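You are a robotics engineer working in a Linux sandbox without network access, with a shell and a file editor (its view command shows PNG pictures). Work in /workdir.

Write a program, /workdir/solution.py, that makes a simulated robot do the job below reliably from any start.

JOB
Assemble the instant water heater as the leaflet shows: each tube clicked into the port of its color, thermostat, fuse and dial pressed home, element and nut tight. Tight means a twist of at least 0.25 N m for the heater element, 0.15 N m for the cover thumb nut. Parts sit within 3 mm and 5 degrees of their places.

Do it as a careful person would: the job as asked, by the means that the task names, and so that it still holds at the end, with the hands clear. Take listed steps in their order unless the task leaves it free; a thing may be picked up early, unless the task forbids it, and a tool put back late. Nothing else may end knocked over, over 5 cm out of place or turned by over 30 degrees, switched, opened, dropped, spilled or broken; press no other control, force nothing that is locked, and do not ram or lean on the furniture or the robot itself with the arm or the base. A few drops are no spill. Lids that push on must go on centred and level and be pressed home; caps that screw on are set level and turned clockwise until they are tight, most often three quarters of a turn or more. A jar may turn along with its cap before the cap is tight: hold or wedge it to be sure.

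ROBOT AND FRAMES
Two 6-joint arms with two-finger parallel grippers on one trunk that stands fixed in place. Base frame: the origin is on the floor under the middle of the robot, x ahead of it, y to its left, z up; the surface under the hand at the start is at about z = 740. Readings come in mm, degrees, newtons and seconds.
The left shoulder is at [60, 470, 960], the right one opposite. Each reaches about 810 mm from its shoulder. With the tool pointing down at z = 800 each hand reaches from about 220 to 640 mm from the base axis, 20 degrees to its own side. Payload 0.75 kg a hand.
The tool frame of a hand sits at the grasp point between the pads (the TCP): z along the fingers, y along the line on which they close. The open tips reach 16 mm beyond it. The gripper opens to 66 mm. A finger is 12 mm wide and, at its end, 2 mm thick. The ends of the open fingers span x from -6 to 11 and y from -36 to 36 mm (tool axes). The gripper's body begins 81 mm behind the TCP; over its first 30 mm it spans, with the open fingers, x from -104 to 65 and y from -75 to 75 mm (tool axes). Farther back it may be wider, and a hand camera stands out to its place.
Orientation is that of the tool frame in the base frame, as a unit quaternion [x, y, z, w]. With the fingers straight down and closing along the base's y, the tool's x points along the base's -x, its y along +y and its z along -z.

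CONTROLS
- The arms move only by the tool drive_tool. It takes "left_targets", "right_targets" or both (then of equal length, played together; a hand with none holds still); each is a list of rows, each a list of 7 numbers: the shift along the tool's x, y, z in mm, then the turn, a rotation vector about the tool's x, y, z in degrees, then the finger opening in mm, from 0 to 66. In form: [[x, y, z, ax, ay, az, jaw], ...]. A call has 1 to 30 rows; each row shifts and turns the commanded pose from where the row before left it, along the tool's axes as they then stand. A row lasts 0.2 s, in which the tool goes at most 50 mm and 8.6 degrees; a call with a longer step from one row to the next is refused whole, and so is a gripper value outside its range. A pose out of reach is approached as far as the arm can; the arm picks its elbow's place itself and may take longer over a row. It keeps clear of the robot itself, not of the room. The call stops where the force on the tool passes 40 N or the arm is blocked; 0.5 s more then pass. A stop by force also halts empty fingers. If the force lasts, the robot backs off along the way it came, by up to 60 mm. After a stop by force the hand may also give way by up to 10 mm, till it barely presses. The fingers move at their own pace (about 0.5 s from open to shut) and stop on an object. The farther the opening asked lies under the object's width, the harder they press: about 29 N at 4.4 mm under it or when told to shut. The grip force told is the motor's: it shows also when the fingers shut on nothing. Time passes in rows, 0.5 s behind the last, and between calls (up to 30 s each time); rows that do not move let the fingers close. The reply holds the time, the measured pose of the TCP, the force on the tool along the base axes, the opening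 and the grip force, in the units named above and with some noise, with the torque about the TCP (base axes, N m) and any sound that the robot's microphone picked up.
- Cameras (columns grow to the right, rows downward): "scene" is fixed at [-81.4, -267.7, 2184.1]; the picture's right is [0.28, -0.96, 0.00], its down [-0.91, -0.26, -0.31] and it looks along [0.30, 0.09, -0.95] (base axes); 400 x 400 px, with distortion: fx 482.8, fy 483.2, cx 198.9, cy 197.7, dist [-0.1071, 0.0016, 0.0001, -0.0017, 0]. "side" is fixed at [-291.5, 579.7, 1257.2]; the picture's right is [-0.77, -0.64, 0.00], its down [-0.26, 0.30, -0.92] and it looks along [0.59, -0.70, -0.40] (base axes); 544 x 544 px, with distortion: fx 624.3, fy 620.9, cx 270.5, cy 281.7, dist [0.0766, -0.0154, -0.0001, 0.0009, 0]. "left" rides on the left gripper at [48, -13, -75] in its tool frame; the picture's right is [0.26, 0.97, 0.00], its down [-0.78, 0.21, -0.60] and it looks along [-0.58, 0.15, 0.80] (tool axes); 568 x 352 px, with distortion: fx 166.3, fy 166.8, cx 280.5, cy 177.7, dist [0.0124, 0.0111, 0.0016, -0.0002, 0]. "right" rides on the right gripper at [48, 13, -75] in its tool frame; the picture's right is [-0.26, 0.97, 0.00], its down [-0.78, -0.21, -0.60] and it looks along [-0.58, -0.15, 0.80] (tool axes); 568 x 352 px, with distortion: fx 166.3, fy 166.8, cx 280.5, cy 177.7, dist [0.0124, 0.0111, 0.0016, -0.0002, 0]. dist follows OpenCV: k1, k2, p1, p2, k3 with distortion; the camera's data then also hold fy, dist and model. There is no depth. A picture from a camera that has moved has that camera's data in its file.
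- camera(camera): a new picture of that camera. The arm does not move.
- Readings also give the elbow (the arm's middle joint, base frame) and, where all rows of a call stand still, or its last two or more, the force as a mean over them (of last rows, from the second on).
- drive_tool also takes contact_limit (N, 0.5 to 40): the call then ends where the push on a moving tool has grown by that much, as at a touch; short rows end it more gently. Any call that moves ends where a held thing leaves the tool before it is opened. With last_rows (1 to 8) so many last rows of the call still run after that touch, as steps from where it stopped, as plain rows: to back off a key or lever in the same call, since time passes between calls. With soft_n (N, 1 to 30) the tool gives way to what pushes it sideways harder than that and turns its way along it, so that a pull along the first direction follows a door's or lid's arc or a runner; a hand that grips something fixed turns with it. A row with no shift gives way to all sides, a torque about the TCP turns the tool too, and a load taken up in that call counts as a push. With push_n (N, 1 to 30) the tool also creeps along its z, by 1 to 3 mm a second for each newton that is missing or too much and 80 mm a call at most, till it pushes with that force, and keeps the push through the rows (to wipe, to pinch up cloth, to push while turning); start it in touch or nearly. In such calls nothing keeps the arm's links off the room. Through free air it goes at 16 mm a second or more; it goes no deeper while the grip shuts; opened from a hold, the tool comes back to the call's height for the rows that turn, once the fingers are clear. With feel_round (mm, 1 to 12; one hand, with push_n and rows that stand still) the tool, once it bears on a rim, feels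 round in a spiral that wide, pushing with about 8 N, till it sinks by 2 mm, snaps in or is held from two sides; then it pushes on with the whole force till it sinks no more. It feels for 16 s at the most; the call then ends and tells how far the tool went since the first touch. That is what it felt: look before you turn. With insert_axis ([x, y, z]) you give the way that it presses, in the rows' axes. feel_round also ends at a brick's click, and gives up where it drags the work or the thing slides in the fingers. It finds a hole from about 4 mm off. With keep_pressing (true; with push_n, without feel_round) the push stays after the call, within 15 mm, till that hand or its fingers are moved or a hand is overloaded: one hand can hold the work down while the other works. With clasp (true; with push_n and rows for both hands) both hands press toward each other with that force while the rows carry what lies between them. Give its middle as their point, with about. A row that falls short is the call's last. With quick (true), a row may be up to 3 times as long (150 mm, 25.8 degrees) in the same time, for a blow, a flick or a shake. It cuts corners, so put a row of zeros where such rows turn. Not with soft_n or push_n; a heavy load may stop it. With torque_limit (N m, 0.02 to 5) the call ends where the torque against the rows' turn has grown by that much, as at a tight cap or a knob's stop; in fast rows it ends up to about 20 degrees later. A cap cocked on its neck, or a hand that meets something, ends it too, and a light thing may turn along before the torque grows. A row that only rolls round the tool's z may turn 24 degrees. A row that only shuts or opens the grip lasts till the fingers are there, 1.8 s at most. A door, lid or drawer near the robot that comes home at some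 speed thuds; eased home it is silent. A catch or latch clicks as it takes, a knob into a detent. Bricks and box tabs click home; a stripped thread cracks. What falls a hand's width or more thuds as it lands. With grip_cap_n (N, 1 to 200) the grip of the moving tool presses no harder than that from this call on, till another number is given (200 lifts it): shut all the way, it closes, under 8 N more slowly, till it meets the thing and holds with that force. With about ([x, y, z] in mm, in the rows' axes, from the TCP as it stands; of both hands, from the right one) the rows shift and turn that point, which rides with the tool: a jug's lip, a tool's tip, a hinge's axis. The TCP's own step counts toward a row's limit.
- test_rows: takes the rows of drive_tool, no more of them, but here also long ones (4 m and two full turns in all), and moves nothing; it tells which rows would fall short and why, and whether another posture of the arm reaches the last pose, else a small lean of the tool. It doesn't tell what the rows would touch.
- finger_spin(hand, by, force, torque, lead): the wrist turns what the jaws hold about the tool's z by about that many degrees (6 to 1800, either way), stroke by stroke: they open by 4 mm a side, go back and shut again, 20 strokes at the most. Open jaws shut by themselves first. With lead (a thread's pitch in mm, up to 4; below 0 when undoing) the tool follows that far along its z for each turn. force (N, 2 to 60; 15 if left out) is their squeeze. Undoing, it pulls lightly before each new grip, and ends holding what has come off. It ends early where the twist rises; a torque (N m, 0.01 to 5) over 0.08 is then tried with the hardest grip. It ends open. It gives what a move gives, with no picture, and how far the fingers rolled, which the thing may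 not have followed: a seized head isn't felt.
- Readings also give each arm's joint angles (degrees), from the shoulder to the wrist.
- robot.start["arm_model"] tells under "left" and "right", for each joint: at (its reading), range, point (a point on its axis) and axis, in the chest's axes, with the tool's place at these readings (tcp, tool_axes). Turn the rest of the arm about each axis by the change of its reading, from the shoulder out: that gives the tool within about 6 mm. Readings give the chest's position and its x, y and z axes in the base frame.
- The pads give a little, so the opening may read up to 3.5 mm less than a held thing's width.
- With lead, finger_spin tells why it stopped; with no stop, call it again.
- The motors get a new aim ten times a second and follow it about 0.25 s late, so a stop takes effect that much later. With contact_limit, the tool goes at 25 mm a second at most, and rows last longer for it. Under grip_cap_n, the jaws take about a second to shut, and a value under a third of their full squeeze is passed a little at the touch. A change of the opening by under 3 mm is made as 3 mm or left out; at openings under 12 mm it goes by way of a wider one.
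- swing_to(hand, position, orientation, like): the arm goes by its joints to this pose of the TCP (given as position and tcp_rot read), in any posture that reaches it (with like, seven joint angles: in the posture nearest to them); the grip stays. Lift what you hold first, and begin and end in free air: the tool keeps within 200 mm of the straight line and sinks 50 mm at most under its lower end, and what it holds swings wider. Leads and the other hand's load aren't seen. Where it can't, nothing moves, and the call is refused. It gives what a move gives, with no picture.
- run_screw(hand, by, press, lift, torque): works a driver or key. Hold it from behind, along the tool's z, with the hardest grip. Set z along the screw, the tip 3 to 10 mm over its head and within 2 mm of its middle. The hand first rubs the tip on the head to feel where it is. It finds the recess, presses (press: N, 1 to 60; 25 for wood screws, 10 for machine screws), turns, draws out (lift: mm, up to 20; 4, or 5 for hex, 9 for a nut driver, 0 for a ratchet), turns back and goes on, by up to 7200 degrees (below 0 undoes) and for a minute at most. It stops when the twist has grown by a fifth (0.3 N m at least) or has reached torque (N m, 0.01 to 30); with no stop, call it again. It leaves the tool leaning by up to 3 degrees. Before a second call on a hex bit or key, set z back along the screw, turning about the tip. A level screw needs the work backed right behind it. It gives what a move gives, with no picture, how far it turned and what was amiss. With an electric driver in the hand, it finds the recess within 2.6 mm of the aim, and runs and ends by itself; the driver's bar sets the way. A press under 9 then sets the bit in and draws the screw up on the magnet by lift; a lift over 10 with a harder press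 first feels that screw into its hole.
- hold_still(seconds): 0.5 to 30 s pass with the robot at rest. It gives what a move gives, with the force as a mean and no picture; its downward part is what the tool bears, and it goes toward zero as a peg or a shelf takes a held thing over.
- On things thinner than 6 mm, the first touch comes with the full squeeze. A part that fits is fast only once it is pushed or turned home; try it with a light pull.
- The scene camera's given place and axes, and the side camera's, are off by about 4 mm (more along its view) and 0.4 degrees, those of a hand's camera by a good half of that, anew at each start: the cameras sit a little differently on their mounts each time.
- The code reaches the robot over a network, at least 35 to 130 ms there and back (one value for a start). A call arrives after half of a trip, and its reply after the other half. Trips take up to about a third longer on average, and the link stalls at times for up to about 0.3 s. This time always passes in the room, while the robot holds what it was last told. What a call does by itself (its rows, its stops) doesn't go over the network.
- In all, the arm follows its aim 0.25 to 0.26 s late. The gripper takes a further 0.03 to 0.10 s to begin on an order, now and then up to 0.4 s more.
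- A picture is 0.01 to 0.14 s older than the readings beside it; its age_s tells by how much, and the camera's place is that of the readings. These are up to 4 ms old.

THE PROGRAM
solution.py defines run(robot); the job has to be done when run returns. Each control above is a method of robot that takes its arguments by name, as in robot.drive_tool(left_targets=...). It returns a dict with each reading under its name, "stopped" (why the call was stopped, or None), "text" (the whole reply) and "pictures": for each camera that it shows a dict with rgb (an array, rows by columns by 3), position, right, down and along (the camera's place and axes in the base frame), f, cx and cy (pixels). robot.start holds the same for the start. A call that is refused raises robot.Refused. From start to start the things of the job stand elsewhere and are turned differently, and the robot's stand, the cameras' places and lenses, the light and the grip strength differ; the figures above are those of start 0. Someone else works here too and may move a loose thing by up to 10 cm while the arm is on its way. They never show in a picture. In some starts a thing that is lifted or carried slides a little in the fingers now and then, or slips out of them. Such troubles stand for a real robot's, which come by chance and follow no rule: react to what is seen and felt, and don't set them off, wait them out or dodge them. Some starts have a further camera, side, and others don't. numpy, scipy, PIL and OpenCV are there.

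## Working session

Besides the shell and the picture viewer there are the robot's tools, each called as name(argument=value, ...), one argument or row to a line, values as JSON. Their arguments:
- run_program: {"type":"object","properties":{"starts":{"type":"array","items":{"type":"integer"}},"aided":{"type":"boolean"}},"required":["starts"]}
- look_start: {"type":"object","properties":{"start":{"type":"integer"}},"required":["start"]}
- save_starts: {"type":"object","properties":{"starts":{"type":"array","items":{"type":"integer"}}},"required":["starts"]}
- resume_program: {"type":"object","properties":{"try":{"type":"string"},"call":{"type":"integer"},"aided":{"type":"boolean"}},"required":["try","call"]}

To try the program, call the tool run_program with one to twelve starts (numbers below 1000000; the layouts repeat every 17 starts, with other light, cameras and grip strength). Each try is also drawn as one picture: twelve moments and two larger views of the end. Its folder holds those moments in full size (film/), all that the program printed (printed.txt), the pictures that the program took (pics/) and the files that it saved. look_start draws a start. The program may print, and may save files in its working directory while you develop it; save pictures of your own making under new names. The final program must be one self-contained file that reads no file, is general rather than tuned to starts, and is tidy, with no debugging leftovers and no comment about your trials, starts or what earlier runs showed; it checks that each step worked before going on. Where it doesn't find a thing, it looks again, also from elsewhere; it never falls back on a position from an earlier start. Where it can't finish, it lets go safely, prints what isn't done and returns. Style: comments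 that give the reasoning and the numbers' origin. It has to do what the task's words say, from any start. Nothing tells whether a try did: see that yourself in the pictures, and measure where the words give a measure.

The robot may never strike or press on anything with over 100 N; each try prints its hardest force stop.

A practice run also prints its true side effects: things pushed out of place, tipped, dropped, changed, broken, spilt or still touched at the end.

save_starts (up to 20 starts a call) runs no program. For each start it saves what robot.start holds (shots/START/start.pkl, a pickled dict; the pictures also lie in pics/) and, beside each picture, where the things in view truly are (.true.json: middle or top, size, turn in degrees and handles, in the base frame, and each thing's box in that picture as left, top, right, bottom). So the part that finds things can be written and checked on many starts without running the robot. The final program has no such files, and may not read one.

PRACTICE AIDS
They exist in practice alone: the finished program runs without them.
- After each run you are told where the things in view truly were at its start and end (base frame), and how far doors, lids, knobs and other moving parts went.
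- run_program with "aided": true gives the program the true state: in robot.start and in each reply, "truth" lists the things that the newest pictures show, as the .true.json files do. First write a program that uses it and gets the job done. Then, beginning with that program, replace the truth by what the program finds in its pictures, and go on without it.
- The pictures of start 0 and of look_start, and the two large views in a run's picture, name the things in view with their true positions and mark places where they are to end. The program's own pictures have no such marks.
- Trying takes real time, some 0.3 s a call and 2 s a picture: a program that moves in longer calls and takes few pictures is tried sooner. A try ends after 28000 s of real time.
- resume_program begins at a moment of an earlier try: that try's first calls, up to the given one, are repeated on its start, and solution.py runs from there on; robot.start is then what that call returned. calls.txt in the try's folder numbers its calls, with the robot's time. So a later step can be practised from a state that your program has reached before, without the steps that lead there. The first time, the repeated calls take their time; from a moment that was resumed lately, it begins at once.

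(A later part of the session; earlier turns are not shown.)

run_program(
  starts=[12,7],
  aided=true,
)

```text
start 12: the program ran to its end; ended at 306 s after 172 calls; force stops 0; side effects: inst heater is still touched; inst cover is still touched; picture: runs/017_start12/film.png
truly, at the start (base frame, mm): instant heater case middle [369.0, -122.0, 839.0], turned -114.0 degrees; heater gasket middle [345.0, 223.0, 748.0], turned -89.0 degrees; port collet middle [401.0, -320.0, 751.0], turned -86.0 degrees; port collet middle [406.0, -390.0, 751.0], turned -86.0 degrees; port collet middle [411.0, -460.0, 751.0], turned -86.0 degrees; wiring cover middle [535.0, 155.0, 768.0], turned -89.0 degrees; heater element middle [351.0, 83.0, 790.0], turned -89.0 degrees; thermostat middle [350.0, 153.0, 766.0], turned -89.0 degrees; thermal fuse middle [420.0, 224.0, 752.0], turned -89.0 degrees; cover thumb nut middle [323.0, -346.0, 750.0], turned -86.0 degrees; thermostat dial middle [330.0, -445.0, 751.0], turned -86.0 degrees; blue inlet tube middle [501.0, -313.0, 794.0], turned -86.0 degrees; white vent tube middle [506.0, -383.0, 794.0], turned -86.0 degrees; red outlet tube middle [511.0, -452.0, 794.0], turned -86.0 degrees; tube tray middle [426.0, -388.0, 757.0], turned -86.0 degrees; heater tray middle [450.0, 154.0, 778.0], turned -89.0 degrees
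truly, at the end (base frame, mm): instant heater case middle [369.0, -122.0, 839.0], turned -114.0 degrees; heater gasket middle [369.0, -72.0, 884.0], turned -174.0 degrees; port collet middle [401.0, -320.0, 751.0], turned -86.0 degrees; port collet middle [406.0, -390.0, 751.0], turned -86.0 degrees; port collet middle [411.0, -460.0, 751.0], turned -86.0 degrees; wiring cover middle [116.0, -17.0, 857.0], turned -90.0 degrees; heater element middle [350.0, 84.0, 790.0], turned -90.0 degrees; thermostat middle [350.0, 153.0, 766.0], turned -89.0 degrees; thermal fuse middle [420.0, 224.0, 752.0], turned -89.0 degrees; cover thumb nut middle [323.0, -346.0, 750.0], turned -86.0 degrees; thermostat dial middle [330.0, -445.0, 751.0], turned -86.0 degrees; blue inlet tube middle [501.0, -313.0, 794.0], turned -86.0 degrees; white vent tube middle [506.0, -383.0, 794.0], turned -86.0 degrees; red outlet tube middle [511.0, -452.0, 794.0], turned -86.0 degrees; heater tray middle [450.0, 154.0, 778.0], turned -89.0 degrees
cover stage 1.9 0 45 -45
  touch_down left -0.7
  grip 28.9 33.3
  touch_down left 3.1
gasket stage 1.1 0 45 -90
  touch_down left -0.8
  grip 37.0 1.1
  touch_down left 0.9
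gasket 0.9 0 225 51
  touch_down right 4.4
  retry: the gasket is not where it was seen
  touch_down right -2.6
  grip 36.0 1.3
  touch [-0.8 -0.4 -2.2] [-0.7  0.2] Fz -0.2
  circle [-0.9 -0.4 -2.3] [-0.6  0.1] Fz 1.0
  push2 [-0.9 -0.4 -2.3] [-0.6  0.1] Fz 2.6
  seen [-0.6 -0.5 -2.8] [0.1 1.9] Fz 2.6
element right 9.4 15 135 51
  retry: the element is not where it was seen
 960, in ss; 805, in see_standing; 934, in run; 1071, in main; 1044, in element; 864, in pick; <run_path>.Trouble: the fingers shut to 43 mm on the element

start 7: the program ran to its end; ended at 298 s after 159 calls; force stops 0; side effects: inst cover is still touched; picture: runs/017_start7/film.png
truly, at the start (base frame, mm): instant heater case middle [453.0, -33.0, 839.0], turned -17.0 degrees; heater gasket middle [326.0, 286.0, 748.0], turned -89.0 degrees; port collet middle [408.0, -298.0, 751.0], turned -85.0 degrees; port collet middle [415.0, -368.0, 751.0], turned -85.0 degrees; port collet middle [421.0, -438.0, 751.0], turned -85.0 degrees; wiring cover middle [517.0, 219.0, 768.0], turned -89.0 degrees; heater element middle [332.0, 146.0, 790.0], turned -89.0 degrees; thermostat middle [332.0, 216.0, 766.0], turned -89.0 degrees; thermal fuse middle [401.0, 287.0, 752.0], turned -89.0 degrees; cover thumb nut middle [330.0, -326.0, 750.0], turned -85.0 degrees; thermostat dial middle [340.0, -425.0, 751.0], turned -85.0 degrees; blue inlet tube middle [508.0, -289.0, 794.0], turned -85.0 degrees; white vent tube middle [514.0, -359.0, 794.0], turned -85.0 degrees; red outlet tube middle [521.0, -428.0, 794.0], turned -85.0 degrees; tube tray middle [435.0, -366.0, 757.0], turned -85.0 degrees; heater tray middle [432.0, 218.0, 778.0], turned -89.0 degrees
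truly, at the end (base frame, mm): instant heater case middle [453.0, -33.0, 839.0], turned -17.0 degrees; heater gasket middle [402.0, -37.0, 884.0], turned 163.0 degrees; port collet middle [408.0, -298.0, 751.0], turned -85.0 degrees; port collet middle [415.0, -368.0, 751.0], turned -85.0 degrees; port collet middle [421.0, -438.0, 751.0], turned -85.0 degrees; wiring cover middle [120.0, -17.0, 857.0], turned -91.0 degrees; heater element middle [332.0, 146.0, 790.0], turned -89.0 degrees; thermostat middle [332.0, 216.0, 766.0], turned -89.0 degrees; thermal fuse middle [401.0, 287.0, 752.0], turned -89.0 degrees; cover thumb nut middle [330.0, -326.0, 750.0], turned -85.0 degrees; thermostat dial middle [340.0, -425.0, 751.0], turned -85.0 degrees; blue inlet tube middle [508.0, -289.0, 794.0], turned -85.0 degrees; white vent tube middle [514.0, -359.0, 794.0], turned -85.0 degrees; red outlet tube middle [521.0, -428.0, 794.0], turned -85.0 degrees; heater tray middle [432.0, 217.0, 778.0], turned -89.0 degrees; tube tray middle [435.0, -366.0, 757.0], turned -85.0 degrees
cover stage 1.3 0 30 -60
  touch_down left -0.2
  grip 28.8 30.2
  touch_down left 1.7
gasket stage 0.5 0 45 -90
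  touch_down left -0.5
  grip 36.0 1.3
  touch_down left -0.9
gasket 1.3 0 225 29
  touch_down right 0.6
  retry: the fingers shut to 29 mm on the gasket
  touch_down right 0.6
  grip 35.5 1.9
  touch [-0.7  0.3 -1.6] [-0.6  0.9] Fz 2.4
  circle [-1.2  1.8 -1.7] [-0.3  1. ] Fz 3.1
  push2 [-1.1  1.6 -1.6] [-0.6  1.1] Fz -0.8
  seen [-1.7  1.4 -1.7] [-0.6  1.1] Fz -0.8
element left 10.3 18 45 299
  retry: the element is not where it was seen
 960, in ss; 805, in see_standing; 934, in run; 1071, in main; 1044, in element; 864, in pick; 960, in ss; 805, in see_standing; <run_path>.Trouble: the element is not where it was seen
```

```bash
cd /workdir; ls; ls src dev runs; wc -l src/*.py dev/*.py; cat src/a_geom.py src/b_parts.py
```

```text
__pycache__
dev
pics
runs
shots
solution.py
src
start0
v
dev:
an1.py
an2.py
an3.py
ba_case.py
case_ba.pkl
core.py
dbg.py
exp.py
exp2.py
fake.py
fing.py
fit0.py
geo.py
gfit.py
kin0.py
lay.py
lg.py
lib0.py
lq.py
mk.sh
obs12.pkl
sheet.py
t1.py
t2.py
t3.py
vw.py

runs:
002_start0
003_start0
004_start0
005_start0
006_start0
006_start11
006_start5
007_start12
008_start12
009_start12
009_start5
010_start12
011_start21
011_start3
012_start3
013_start12
013_start8
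014_start12
014_start7
015_start12
015_start7
016_start12
016_start7
017_start12
017_start7

src:
a_geom.py
b_parts.py
c_see.py
d_arm.py
f_hands.py
   185 src/a_geom.py
    74 src/b_parts.py
   114 src/c_see.py
   285 src/d_arm.py
   224 src/f_hands.py
    14 dev/an1.py
    22 dev/an2.py
    34 dev/an3.py
    43 dev/ba_case.py
   882 dev/core.py
   119 dev/dbg.py
    70 dev/exp.py
    23 dev/exp2.py
     8 dev/fake.py
    45 dev/fing.py
   113 dev/fit0.py
    18 dev/geo.py
    35 dev/gfit.py
    22 dev/kin0.py
    15 dev/lay.py
    27 dev/lg.py
    32 dev/lib0.py
     8 dev/lq.py
    19 dev/sheet.py
     7 dev/t1.py
    13 dev/t2.py
    27 dev/t3.py
    13 dev/vw.py
  2491 total
import functools
import itertools

import cv2
import numpy as np
from scipy.optimize import least_squares
from scipy.spatial import ConvexHull
from scipy.spatial.transform import Rotation


class Trouble(Exception):
    """A step did not work; the text says what was seen or felt."""


class Stopped(Trouble):
    """The robot ended a move early."""


# ---------------------------------------------------------------- poses
# Poses are 4 x 4 matrices in mm; angles are in degrees throughout.

def pose(axes=np.eye(3), origin=(0, 0, 0)):
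    matrix = np.eye(4)
    matrix[:3, :3], matrix[:3, 3] = axes, origin
    return matrix


def inverse(matrix):
    return pose(matrix[:3, :3].T, -matrix[:3, :3].T @ matrix[:3, 3])


def carry(matrix, points):
    return np.asarray(points, float) @ matrix[:3, :3].T + matrix[:3, 3]


def about_y(angle):
    c, s = np.cos(np.radians(angle)), np.sin(np.radians(angle))
    return np.array([[c, 0, s], [0, 1, 0], [-s, 0, c]])


def about_z(angle):
    c, s = np.cos(np.radians(angle)), np.sin(np.radians(angle))
    return np.array([[c, -s, 0], [s, c, 0], [0, 0, 1]])


def upright(origin, yaw=0):
    return pose(about_z(yaw), origin)


def shifted(matrix, x=0, y=0, z=0):
    return pose(matrix[:3, :3], matrix[:3, 3] + [x, y, z])


def from_twist(twist):
    """The pose of a shift and a rotation vector."""
    return pose(cv2.Rodrigues(np.radians(np.array(twist[3:], float)))[0], twist[:3])


def to_twist(matrix):
    return np.r_[matrix[:3, 3], Rotation.from_matrix(matrix[:3, :3]).as_rotvec(degrees=True)]


def heading(vector):
    return np.degrees(np.arctan2(vector[1], vector[0]))


def wrapped(angle, period=360):
    return (angle + period / 2) % period - period / 2


def tool_axes(yaw, lean=0):
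    """Fingers down with the camera on the side opposite to `yaw`; `lean` swings the
    fingertips toward `yaw`. The closing line stays level, so a held part stays upright."""
    return about_z(yaw) @ about_y(180 - lean)


# ---------------------------------------------------------------- shapes

def ring(radius, z, x=0, y=0, count=None, start=0):
    """Points round a level circle, about 2 mm apart unless a count is given."""
    count = count or int(np.clip(np.pi * radius, 16, 48))
    angles = np.radians(start + np.arange(count) * 360 / count)
    return np.c_[x + radius * np.cos(angles), y + radius * np.sin(angles), np.full(count, z)]


def rectangle(length, width, z, x=0, y=0):
    return np.array([[x + a * length / 2, y + b * width / 2, z] for a, b in ((1, 1), (-1, 1), (-1, -1), (1, -1))])


def segment(start, end, spacing=2.0):
    """Points and directions along a straight edge, clear of its corners."""
    start, way = np.array(start, float), np.subtract(end, start)
    length = np.linalg.norm(way)
    count = int(np.clip(length / spacing, 2, 40))
    shares = (np.arange(count) + 1) / (count + 1)
    return np.c_[start + shares[:, None] * way, np.tile(way / length, (count, 1))]


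def solid(points):
    """The convex hull of points as planes (normal, offset); inside is negative."""
    return np.unique(ConvexHull(points).equations.round(6), axis=0)


def box(length, width, foot, top, x=0, y=0):
    return solid(np.r_[rectangle(length, width, foot, x, y), rectangle(length, width, top, x, y)])


def clearance(points, solids):
    """Each point's distance from the nearest solid (never too large)."""
    return np.min([(points @ planes[:, :3].T + planes[:, 3]).max(1) for planes in solids], 0)


def placed(solids, matrix):
    return [planes @ inverse(matrix) for planes in solids]


def screened(points, eye, solids, margin):
    """Which points have one of the solids, grown by `margin`, between them and the eye."""
    hidden = np.zeros(len(points), bool)
    for planes in solids:
        height = points @ planes[:, :3].T + planes[:, 3] - margin
        slope = (eye - points) @ planes[:, :3].T
        crossing = -height / np.where(np.abs(slope) < 1e-9, 1e-9, slope)
        enters = np.where(slope < 0, crossing, 0).max(1)
        leaves = np.where(slope >= 0, crossing, 1).min(1)
        hidden |= np.maximum(enters, 0) < np.minimum(leaves, 1)
    return hidden


class Shape:
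    """A thing's edges (to measure it), solids (what it hides) and colours (to find it)."""

    def __init__(self):
        self.edges = np.zeros((0, 6))
        self.drums, self.solids, self.patches = [], [], []
        self.corners = np.zeros((0, 3))

    def circle(self, radius, z, x=0, y=0):
        points = ring(radius, z, x, y)
        tangents = np.cross([0, 0, 1], points - [x, y, z]) / radius
        self.edges = np.r_[self.edges, np.c_[points, tangents]]
        return self

    def polygon(self, corners):
        sides = [segment(a, b) for a, b in zip(corners, np.roll(corners, -1, 0))]
        self.edges = np.vstack([self.edges] + sides)
        return self

    def drum(self, radius, foot, top, x=0, y=0, rims=(True, True)):
        """An upright cylinder; `rims` tells whether its foot and its top show as edges."""
        for z in itertools.compress((foot, top), rims):
            self.circle(radius, z, x, y)
        self.drums.append((radius, foot, top, x, y))
        return self.hull(np.r_[ring(radius, foot, x, y, 20), ring(radius, top, x, y, 20)])

    def prism(self, corners, foot, with_foot=True):
        below = corners * [1, 1, 0] + [0, 0, foot]
        self.polygon(corners)
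        if with_foot:
            self.polygon(below)
            self.edges = np.vstack([self.edges] + [segment(a, b) for a, b in zip(corners, below)])
        return self.hull(np.r_[corners, below])

    def hull(self, corners):
        self.solids.append(solid(corners))
        self.corners = np.r_[self.corners, corners]
        return self

    def patch(self, colour, points, present=True):
        """Points that have this colour, or (just outside the thing) that have not."""
        self.patches.append((colour, np.array(points, float), present))
        return self

    def outline(self, eye):
        """The edge points, with their directions, that the thing shows to this eye."""
        edges = [self.edges]
        for radius, foot, top, x, y in self.drums:
            towards = eye[:2] - [x, y]
            if np.hypot(*towards) > 2 * radius and top - foot > 4:
                spread = np.degrees(np.arccos(radius / np.hypot(*towards)))
                for side in (-spread, spread):
                    low = ring(radius, foot, x, y, 1, heading(towards) + side)[0]
                    edges.append(segment(low, low + [0, 0, top - foot]))
        edges = np.vstack(edges)
        return edges[~screened(edges[:, :3], eye, self.solids, -0.15)]


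# ---------------------------------------------------------------- the things
# Sizes are measured in close-up pictures. A part's frame is the middle of its foot, the
# case's frame the middle of its top plate, with the ports along +y.
PORTS = {"blue": (-55, 48), "white": (0, 48), "red": (55, 48)}
HOLE, STUD, BRACKET, FUSE_RING = (-47, -20), (6, -20), (52, -5), (52, -43)
TABLE, TRAY, PLATE = 740, 744, 880
STAND_TOP, STAND_FRONT = 833, 195

CASE = Shape().polygon(rectangle(172, 132, 0)).circle(13.7, 0, *HOLE)
CASE.drum(4, 0, 47, *STUD, rims=(False, False)).circle(3.1, 57.5, *STUD)
for _port in PORTS.values():
    CASE.drum(12, 0, 11.8, *_port).circle(6.4, 11.8, *_port)
CASE_BULK = [box(174, 134, TABLE - PLATE, 0), box(8, 8, 0, 58, *STUD), box(134, 24, 0, 12, 0, 48)]


class Kind:
    """A sort of part.

    widths: its width between the pads for each way they may lie on it; grip: the fingertips'
    height over its foot; ledge: the height of what they land on beside it, if anything; draw: how
    far it is lifted straight out of its holder; symmetry: the turn after which it fits its seat
    again; squeeze: the opening that holds a soft part without squashing it.
    """

    def __init__(self, shape, widths, grip, ledge=None, draw=6, symmetry=None, squeeze=0):
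        self.shape, self.widths, self.grip, self.ledge = shape, widths, grip, ledge
        self.draw, self.symmetry, self.squeeze = draw, symmetry, squeeze
        self.top = shape.corners[:, 2].max()


def all_round(width):
    return dict.fromkeys(range(0, 360, 15), width)


GASKET = Kind(Shape().drum(21, 0, 8).circle(14.4, 8), all_round(42), grip=2.5, ledge=0, squeeze=37)
ELEMENT = Kind(Shape().prism(ring(22, 83, count=8, start=22.5), 70).circle(11.9, 86),
               dict.fromkeys(range(0, 360, 45), 40.6), grip=73.5, draw=80)
THERMOSTAT = Kind(Shape().prism(rectangle(29.8, 21.7, 20), 0).drum(4.1, 20, 36).drum(3, 36, 45, rims=(False, True)),
                  {0: 22, 90: 30, 180: 22, 270: 30}, grip=7, ledge=0, symmetry=180)
FUSE = Kind(Shape().drum(7.4, 0, 16, rims=(False, True)).circle(7.9, 0), all_round(15), grip=7, ledge=0)
COLLET = Kind(Shape().drum(9.9, 9, 14).circle(4.2, 14), all_round(20), grip=10, ledge=0, draw=12)
COVER = Kind(Shape().prism(rectangle(162, 86, 35, -6), 0).drum(15, 35, 49).circle(4.8, 49)
             .circle(5.3, 35, 46, 15).polygon(rectangle(52.5, 36, 35, -52.3)),
             all_round(30), grip=38, ledge=35, symmetry=360)
NUT = Kind(Shape().drum(12, 0, 12).circle(3.3, 12), all_round(24), grip=4, ledge=0)
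DIAL = Kind(Shape().drum(14.9, 0, 13, rims=(True, False)).circle(14.1, 14).circle(10.9, 14).circle(8, 14),
            all_round(30), grip=4, ledge=0)
TUBE = Kind(Shape().drum(7, 70, 99, rims=(True, False)).circle(6.4, 100).circle(3.85, 100).drum(4.05, 0, 70, rims=(True, False)),
            all_round(14), grip=76, draw=40)


class Part:
    """One part. Its seat lies at `spot` on the case, its foot `home` above the plate when it is
    in; it first meets the seat `entry` higher. `place` is where it was last seen."""

    def __init__(self, name, kind, spot, home, entry, colour=None):
        self.name, self.kind, self.colour = name, kind, colour
        self.seat, self.entry = upright((*spot, home)), entry
        self.place, self.fitted = None, False


def all_parts():
    """The parts in the leaflet's order."""
    return [Part("gasket", GASKET, HOLE, 0, 1),
            Part("element", ELEMENT, HOLE, -62, 70),
            Part("thermostat", THERMOSTAT, BRACKET, 0, 3),
            Part("fuse", FUSE, FUSE_RING, 0, 3),
            *[Part(f"collet for the {colour} port", COLLET, spot, 3, 9) for colour, spot in PORTS.items()],
            Part("cover", COVER, STUD, 0, 24),
            Part("thumb nut", NUT, STUD, 49, 8.5),
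            Part("dial", DIAL, BRACKET, 36, 9),
            *[Part(f"{colour} tube", TUBE, spot, -3, 20, colour) for colour, spot in PORTS.items()]]
```

```bash
cd /workdir; cat src/c_see.py src/d_arm.py
```

```text
# ---------------------------------------------------------------- seeing

class Picture:
    """A picture with its lens, its camera's pose and the solids that stand in the view."""

    def __init__(self, data):
        self.rgb = data["rgb"].astype(np.float32)
        self.focal = np.array([data["f"], data.get("fy", data["f"])])
        self.centre = np.array([data["cx"], data["cy"]])
        self.dist = np.array(data.get("dist", np.zeros(5)), float)
        axes = np.array([data["right"], data["down"], data["along"]]).T
        self.camera = pose(Rotation.from_matrix(axes).as_matrix(), data["position"])
        self.joints = self.tool = None
        self.screens = []

    def pixels(self, points):
        """Where points (base frame) show, by OpenCV's lens model."""
        local = carry(inverse(self.camera), points)
        depth = np.maximum(local[..., 2], 1)
        x, y = np.clip(local[..., 0] / depth, -3, 3), np.clip(local[..., 1] / depth, -3, 3)
        k1, k2, p1, p2, k3 = self.dist
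        r2 = x * x + y * y
        gain = 1 + r2 * (k1 + r2 * (k2 + r2 * k3))
        bent = [x * gain + 2 * p1 * x * y + p2 * (r2 + 2 * x * x), y * gain + p1 * (r2 + 2 * y * y) + 2 * p2 * x * y]
        return np.stack(bent, -1) * self.focal + self.centre

    def shows(self, points, screens=()):
        pixels = self.pixels(points)
        inside = ((pixels > 4) & (pixels < np.array(self.rgb.shape[1::-1]) - 5)).all(1)
        inside[inside] = ~screened(points[inside], self.camera[:3, 3], [*self.screens, *screens], 1.2)
        return inside

    def edges_near(self, pixels, normals, span):
        """For each pixel, the offset along its normal to the best colour step within `span`,
        and that step's strength. Near steps are preferred to strong ones farther off."""
        offsets = np.arange(-span - 1, span + 1.01, 0.5)
        along = normals[:, ::-1] * [-1, 1]
        grid = pixels[:, None] + offsets[:, None] * normals[:, None]
        profile = 0
        for aside in (-0.7, 0, 0.7):
            spots = (grid + aside * along[:, None]).astype(np.float32)
            profile += cv2.remap(self.rgb, spots, None, cv2.INTER_CUBIC, borderMode=cv2.BORDER_REPLICATE) / 3
        steps = np.linalg.norm(profile[:, 2:] - profile[:, :-2], axis=2)
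        before, middle, after = steps[:, :-2], steps[:, 1:-1], steps[:, 2:]
        peaks = middle * (middle >= before) * (middle > after)
        best = (np.sqrt(peaks) * np.exp(-(offsets[2:-2] / span) ** 2)).argmax(1)
        at = np.arange(len(best)), best
        fine = (before[at] - after[at]) / (before[at] - 2 * middle[at] + after[at] - 1e-6) / 4
        return offsets[2:-2][best] + np.clip(fine, -0.5, 0.5), peaks[at]


class Match:
    """A measured pose: `count` edge points were in view, the share `support` lay on edges."""

    def __init__(self, place, support, count, spread):
        self.place, self.support, self.count, self.spread = place, support, count, spread


FAINTEST_EDGE = 8      # grey levels a pixel; the cameras' grain reaches about half of that


def measure(shape, guess, sigma, pictures, spans=(4, 3, 2, 1.5), screens=(), start=np.zeros(6), pivot=np.eye(4)):
    """Move the shape till its edges lie on those in the pictures.

    `sigma` is how far it may be from `guess` (mm and degrees, in the frame `pivot` on it). Each
    pass looks `span` pixels to both sides of the drawn edges and takes robust Gauss-Newton steps.
    """
    twist, before, after = np.array(start, float), guess @ pivot, inverse(pivot)
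    prior = np.diag(1 / np.maximum(sigma, 1e-3) ** 2)
    for span in spans:
        place, found, count = before @ from_twist(twist) @ after, [], 0
        for picture in pictures:
            edges = shape.outline(carry(inverse(place), picture.camera[:3, 3]))
            edges = edges[picture.shows(carry(place, edges[:, :3]), screens)]
            if len(edges):
                pixels = picture.pixels(carry(place, edges[:, :3]))
                along = picture.pixels(carry(place, edges[:, :3] + 0.1 * edges[:, 3:])) - pixels
                normals = along[:, ::-1] * [-1, 1] / (np.linalg.norm(along, axis=1)[:, None] + 1e-9)
                offset, strength = picture.edges_near(pixels, normals, span)
                keep = strength > FAINTEST_EDGE
                found.append((picture, edges[keep, :3], (pixels + offset[:, None] * normals)[keep], normals[keep]))
                count += len(edges)
        if count < 12:
            return Match(guess, 0, count, np.array(sigma, float))

        def misses(trial):
            moved = before @ from_twist(trial) @ after
            return np.concatenate([((picture.pixels(carry(moved, points)) - seen) * normals).sum(1)
                                   for picture, points, seen, normals in found])

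        miss = misses(twist)
        slopes = np.array([misses(twist + step) - miss for step in 0.01 * np.eye(6)]).T / 0.01
        for _ in range(4):
            # Neighbouring points err alike, so each counts as good to 0.7 px only.
            weight = 1 / (1 + (4 * miss / span) ** 2) / 0.7 ** 2
            information = slopes.T @ (weight[:, None] * slopes) + prior
            step = np.linalg.solve(information, slopes.T @ (weight * miss) + prior @ twist)
            twist, miss = twist - step, miss - slopes @ step
    spread = np.sqrt(np.diag(np.linalg.inv(information)))
    return Match(before @ from_twist(twist) @ after, np.sum(np.abs(miss) < 0.7) / count, count, spread)


def measure_widely(shape, guess, sigma, pictures, starts, **options):
    """The best supported of several measurements that begin at different twists."""
    matches = [measure(shape, guess, sigma, pictures, start=start, **options) for start in starts]
    return max(matches, key=lambda match: match.support * np.sqrt(match.count))


def grid(reach, step):
    """Starting twists on a level grid, the middle first."""
    marks = sorted(np.arange(-reach, reach + 0.1, step), key=abs)
    return [(x, y, 0, 0, 0, 0) for x in marks for y in marks]


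# ---------------------------------------------------------------- the arms

# The fingers as a hand's camera shows them (tool axes; y from the pad outward): the tip's
# two corners and the edges that run back from them, then the hulls of tip and root.
TIP_Z, TIP_FRONT, TIP_BACK = 16.0, 8.9, -1.3
FINGER_EDGES = [((TIP_FRONT, 0, TIP_Z), (TIP_BACK, 0, 15.8)),
                ((TIP_BACK, 0, 15.8), (-11.6, 2.8, -14.7)),
                ((TIP_FRONT, 0.6, TIP_Z), (12.3, 7.4, 0.3))]
FINGER_HULLS = [[(TIP_FRONT, 0, TIP_Z), (TIP_FRONT, 0.7, TIP_Z), (TIP_BACK, 0, TIP_Z), (TIP_BACK, 0.7, TIP_Z),
                 (19, 5, -39), (21, 25, -40), (-27, 7, -59), (-27, 32, -59)],
                [(19, 5, -39), (27, 7, -47), (32, 7, -55), (19, 29, -39), (27, 29, -47), (32, 29, -55),
                 (-27, 7, -59), (-27, 36, -59), (20, 7, -72), (20, 36, -72)]]
OPEN = 66

PINCH = np.array([2.5, 0, TIP_Z])      # where a part's axis crosses the fingertips: well within their width

# Newton metres a degree of each joint's spring, from the force readings while pressing.
STIFFNESS = np.array([1.15, 4.2, 4.0, 0.8, 0.7, 0.39])
SHOULDER, ROLL = np.eye(6)[1], np.eye(6)[5]
UPRIGHT = -8.0                         # the shoulder's angle with the elbow just ahead of it


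def finger_points(points, opening, side):
    return (np.array(points, float) + [0, opening / 2, 0]) * [1, side, 1]


def hand_points(opening):
    """Points on the fingers, the camera and the gripper's body, at most 10 mm apart."""
    fingers = np.vstack([finger_points(hull, opening, side) for hull in FINGER_HULLS for side in (1, -1)])
    between = [a + share * (b - a) for half in np.split(fingers[:16], 2) for a, b in ((half[0], half[5]), (half[2], half[7]))
               for share in np.arange(0.15, 1, 0.15)]
    body = [(x, y, z) for x in np.linspace(-104, 65, 18) for y in np.linspace(-75, 75, 16) for z in (-81, -111)]
    camera = [(x, y, -66) for x in (36, 46, 56, 65) for y in np.linspace(-30, 30, 7)]
    return np.vstack([fingers, between, body, camera])


class Arm:
    """One arm. Goals are true poses of the tool: `offsets` and `base` turn readings into them.

    The joints run from the shoulder out: waist, shoulder, elbow, forearm roll, wrist, tool roll.
    """

    def __init__(self, robot, side):
        self.robot, self.side = robot, side
        model = robot.start["arm_model"][side]
        points = np.array(model["point"])
        self.shoulder = points[1] + robot.start["chest position"]
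        upper = points[3] - points[1]
        self.lengths = [np.linalg.norm(v) for v in (upper, points[5] - points[3], model["tcp"] - points[5])]
        # The upper arm is cranked: it leans this much when the shoulder reads zero.
        outward = (points[5] - points[1])[:2] / np.linalg.norm((points[5] - points[1])[:2])
        self.crank = np.degrees(np.arctan2(upper[:2] @ outward, upper[2])) - model["at"][1]
        self.limits = np.delete(model["range"], 2, 0)
        self.offsets, self.base = np.zeros(6), np.zeros(3)
        self.jaw, self.heard = OPEN, ""
        self.note(robot.start)
        self.aim = self.joints.copy()
        tool = pose(np.transpose(model["tool_axes"]), np.add(model["tcp"], robot.start["chest position"]))
        self.mount = self.read_mount = from_twist(to_twist(inverse(tool) @ Picture(robot.start["pictures"][side]).camera))

    # ---- kinematics

    def forward(self, joints):
        waist = about_z(joints[0])
        forearm = waist @ about_y(joints[1] + joints[2])
        axes = forearm @ about_z(joints[3]) @ about_y(joints[4]) @ about_z(joints[5])
        links = np.array([(waist @ about_y(joints[1] + self.crank))[:, 2], forearm[:, 2], axes[:, 2]])
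        return pose(axes, self.shoulder + self.lengths @ links)

    def backward(self, tool):
        """The joints (elbow up, wrist bent down) for a pose; the arm straightens toward one too far."""
        upper, fore, hand = self.lengths
        wrist = tool[:3, 3] - hand * tool[:3, 2] - self.shoulder
        reach = min(np.linalg.norm(wrist), upper + fore)
        bend = np.arccos(np.clip((reach ** 2 - upper ** 2 - fore ** 2) / (2 * upper * fore), -1, 1))
        rise = np.arctan2(np.hypot(*wrist[:2]), wrist[2]) - np.arctan2(fore * np.sin(bend), upper + fore * np.cos(bend))
        rest = (about_z(heading(wrist)) @ about_y(np.degrees(rise + bend))).T @ tool[:3, :3]
        return np.array([heading(wrist), np.degrees(rise) - self.crank, np.degrees(bend) + self.crank,
                         heading(rest[:, 2]), np.degrees(np.arccos(np.clip(rest[2, 2], -1, 1))),
                         heading(rest[2] * [-1, 1, 0])])

    def true_pose(self, joints):
        return shifted(self.forward(joints + self.offsets), *self.base)

    def joints_for(self, tool):
        return self.backward(shifted(tool, *-self.base)) - self.offsets

    def reaches(self, tool, bend=16):
        """Whether the pose leaves the joints room, and the elbow `bend` short of straight."""
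        joints = self.joints_for(tool)
        room = np.minimum(joints - self.limits[:, 0], self.limits[:, 1] - joints)
        return room.min() > 5 and joints[2] - self.crank > bend and joints[4] > 10

    def jacobian(self, joints, point=(0, 0, 0)):
        """How a point of the tool moves (mm) for a degree of each joint."""
        here = carry(self.true_pose(joints), point)
        return np.array([carry(self.true_pose(joints + step), point) - here for step in 0.01 * np.eye(6)]).T / 0.01

    @property
    def tool(self):
        return self.true_pose(self.joints)

    # ---- moving

    def note(self, reply):
        self.reply = reply
        axes = Rotation.from_quat(reply[self.side + "_tcp_rot"]).as_matrix()
        self.joints = self.backward(pose(axes, reply[self.side + "_position"]))
        self.opening = reply[self.side + "_grip_width"]
        self.heard += reply["text"]

    def slack(self, joints):
        """How far an aim leads its joint at rest, and half the band in which friction holds the
        joint still. Both are from moves to and fro; they grow with the weight a joint bears."""
        upper, fore = np.sin(np.radians([joints[1] + self.crank, joints[1] + joints[2]]))
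        hand = self.forward(joints * [0, 1, 1, 1, 1, 1])[0, 2]
        shoulder, elbow = 0.8 * upper + 0.66 * fore + 0.2 * hand, 0.78 * fore + 0.35 * hand
        return np.array([0, -shoulder, -elbow, 0, 0.1, 0]), np.array([0.33, 0.6 * max(shoulder, 0.5), 0.42, 0.16, 0.16, 0.25])

    def send(self, aims, **options):
        """Play one row to each of these joint aims."""
        poses = [self.forward(joints) for joints in [self.aim, *aims]]
        rows = [[*to_twist(inverse(a) @ b).tolist(), float(self.jaw)] for a, b in zip(poses, poses[1:])]
        for first in range(0, len(rows), 30):
            self.note(self.robot.drive_tool(**{self.side + "_targets": rows[first:first + 30]}, **options))
            if self.reply["stopped"] or "out of reach" in self.reply["text"]:
                self.aim = self.joints.copy()
                raise Stopped(self.reply["stopped"] or "a pose was out of reach")
        self.aim = np.array(aims[-1])

    def take_over(self):
        """Rows count from the commanded pose, so set that to one that is known."""
        tool = shifted(self.forward(self.joints), z=5)
        self.note(self.robot.swing_to(hand=self.side, position=tool[:3, 3].tolist(),
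                                      orientation=Rotation.from_matrix(tool[:3, :3]).as_quat().tolist(),
                                      like=self.reply[self.side + "_joint angles"]))
        self.aim = self.backward(tool)

    def follow(self, path, pace):
        """Run along closely spaced joint angles at up to `pace` mm a row, easing in and out.

        On the way each aim leads its joint by the friction band, so that all joints start
        together; at the end it goes back to the band's middle.
        """
        path = np.array(path)
        steps = np.array([to_twist(inverse(self.forward(a)) @ self.forward(b)) for a, b in zip(path, path[1:])])
        # A row may turn 8.6 degrees; the eased profile peaks at 1.5 times its mean.
        rows = np.r_[0, np.cumsum(np.maximum(np.linalg.norm(steps[:, :3], axis=1) / pace,
                                             np.linalg.norm(steps[:, 3:], axis=1) / 6.5) + 1e-6)]
        shares = np.linspace(0, 1, int(1.5 * rows[-1]) + 4)
        shares = shares ** 2 * (3 - 2 * shares)
        timed = np.array([np.interp(rows[-1] * shares, rows, column) for column in path.T]).T
        going = np.clip(np.diff(timed, axis=0) / np.diff(shares)[:, None] / 0.4, -1, 1)
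        aims = [joints + lead + way * band for joints, way in zip(timed[1:], going) for lead, band in [self.slack(joints)]]
        self.send(aims + [aims[-1], path[-1] + self.slack(path[-1])[0]])

    def line(self, start, goal):
        """Joint angles that take the TCP straight from the joints `start` to the pose `goal`."""
        begin = self.true_pose(start)
        turn = Rotation.from_matrix(begin[:3, :3].T @ goal[:3, :3]).as_rotvec()
        return [self.joints_for(pose(begin[:3, :3] @ cv2.Rodrigues(share * turn)[0], begin[:3, 3] + share * (goal - begin)[:3, 3]))
                for share in np.linspace(0, 1, 12)]

    def slide(self, z, pace=8):
        """Straight up or down."""
        self.follow(self.line(self.joints, shifted(self.tool, z=z)), pace)

    def raised(self, joints, height):
        """The joints with the shoulder alone turned so that the tool stands that much higher."""
        return joints + SHOULDER * height / self.jacobian(joints)[2, 1]

    def over(self, joints, points, level):
        """The joints raised, if need be, till the tool's points clear `level`.

        The shoulder does it until the upper arm is upright and then the elbow, for an elbow
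        that goes behind the shoulder can meet what hangs on the wall.
        """
        for _ in range(5):
            missing = max(0, level - carry(self.true_pose(joints), points)[:, 2].min())
            way = SHOULDER if joints[1] > UPRIGHT else np.array([0, 0, 1, 0, -1, 0])
            joints = joints + way * min(missing, 100) / (self.jacobian(joints)[2] @ way)
            joints[1] = max(joints[1], UPRIGHT)
        return joints

    def travel(self, goal, points, level):
        """Up till the tool's points clear `level`, across, and down to the joints `goal`."""
        start, end = self.over(self.joints, points, level), self.over(goal, points, level)
        across = [self.over(joints, points, level) for joints in np.linspace(start, end, 16)]
        for leg in (np.linspace(self.joints, start, 4), across, np.linspace(end, goal, 4)):
            if np.abs(leg[0] - leg[-1]).max() > 0.3:
                self.follow(leg, 35)

    def nudge(self, step):
        """Turn the wrist's light joints by `step`, in swings that die away and so shake their friction out."""
        swing = np.array([0, 0, 0, 0.3, -0.3, 0.4])
        self.send([self.aim + np.r_[0, 0, 0, step] + swing * size for size in (1.5, -1.5, 1, -1, 0)])

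    def dip(self, depth, pace=3):
        """Go down (or up) by the shoulder alone, while friction keeps the other joints where they are.

        From rest this takes up only most of the friction and so falls short; going on, it is exact.
        """
        lead, band = self.slack(self.joints)
        taken = np.sign(depth) * (self.aim - self.joints - lead)[1]
        start = self.aim + SHOULDER * np.sign(depth) * max(0, 0.6 * band[1] - taken)
        way = self.raised(self.joints, -depth) - self.joints
        shares = np.linspace(0, 1, int(abs(depth) / pace) + 3)[1:]
        self.send([start + way * share * (2 - share) for share in shares])

    def circle(self, point, radius, turns=3):
        """Let the wrist's aim lead a point of the tool round a level spiral, out to `radius` and back."""
        bending = np.linalg.inv(self.jacobian(self.joints, point)[:2, 3:5])
        shares = np.linspace(0, 1, 7 * turns + 1)[1:]
        spiral = radius * np.minimum(1, 1.3 * np.sin(np.pi * shares)) * np.exp(2j * np.pi * turns * shares)
        self.send([self.aim + np.r_[0, 0, 0, bending @ [spot.real, spot.imag], 0] for spot in spiral])

    def pushing(self, joints, force, point):
        """The aim with which the springs press a point of the tool straight down with `force`."""
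        lead, band = self.slack(joints)
        torques = -force * np.degrees(self.jacobian(joints, point)[2]) / 1000
        return joints + lead + torques / STIFFNESS + band * np.clip(torques / STIFFNESS / band, -1, 1)

    def ease(self, aim, rows=6):
        self.send(np.linspace(self.aim, aim, rows + 1)[1:])

    def relax(self):
        """Take all load off the springs."""
        self.ease(self.joints + self.slack(self.joints)[0], 4)

    def grip(self, opening, **options):
        self.jaw = min(opening, OPEN)
        self.send([self.aim] * 2, **options)

    # ---- looking

    def look(self):
        picture = Picture(self.robot.camera(camera=self.side)["pictures"][self.side])
        # The camera's pose is given with more digits than the tool's.
        self.joints = picture.joints = self.backward(picture.camera @ inverse(self.read_mount))
        picture.opening = self.opening
        return self.corrected(picture)

    def corrected(self, picture):
        picture.tool = self.true_pose(picture.joints)
        picture.camera = picture.tool @ self.mount
        hulls = [solid(finger_points(hull, picture.opening, side)) for hull in FINGER_HULLS for side in (1, -1)]
        picture.screens = placed(hulls, picture.tool)
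        return picture

    def find_fingers(self, picture):
        """Set the camera's place on the hand by where the open fingertips show."""
        tips = Shape()
        tips.edges = np.vstack([segment(*finger_points(edge, picture.opening, side), spacing=1)
                                for edge in FINGER_EDGES for side in (1, -1)])
        picture.screens = []
        starts = [(x, y, 0, 0, 0, 0) for x in (-4, 0, 4) for y in (-3, 0, 3)]
        match = measure_widely(tips, picture.tool, (4, 4, 4, 0, 0, 0), [picture], starts, spans=(6, 4, 3, 2, 1.5))
        if match.support > 0.7:
            self.mount = inverse(match.place) @ picture.camera
        self.corrected(picture)
        return match.support > 0.7

    def calibrate(self, sightings, landmark, known):
        """Fit joint offsets and the camera's seat so that all (picture, pose seen) of one
        upright thing agree. Returns that thing's pose, which stays as it is if `known`."""
        seen = [(picture.joints, inverse(picture.camera) @ place) for picture, place in sightings]
        mount = self.mount

        def adopt(values):
            self.offsets, self.base, self.mount = values[:6], values[6:9], mount @ from_twist(values[9:15])
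            return landmark @ upright(values[15:18], values[18])

        # What is likely beforehand: the wrist is off by degrees, the strong joints by less;
        # the fingertips fix the camera's place to 0.3 mm and the task gives its turn.
        likely = np.r_[0.7, 0.7, 0.7, 3, 3, 4, 3, 3, 1, [0.3] * 3, [0.3] * 3, [0.01] * 4 if known else [30, 30, 0.01, 30]]

        def errors(values):
            thing = adopt(values)
            twists = [to_twist(inverse(thing) @ self.true_pose(joints) @ self.mount @ place) for joints, place in seen]
            return np.r_[np.ravel(np.array(twists) / ([0.6] * 3 + [0.2] * 3)), values / likely]

        result = least_squares(errors, np.r_[self.offsets, self.base, np.zeros(10)], loss="soft_l1", f_scale=2)
        return adopt(result.x)
```

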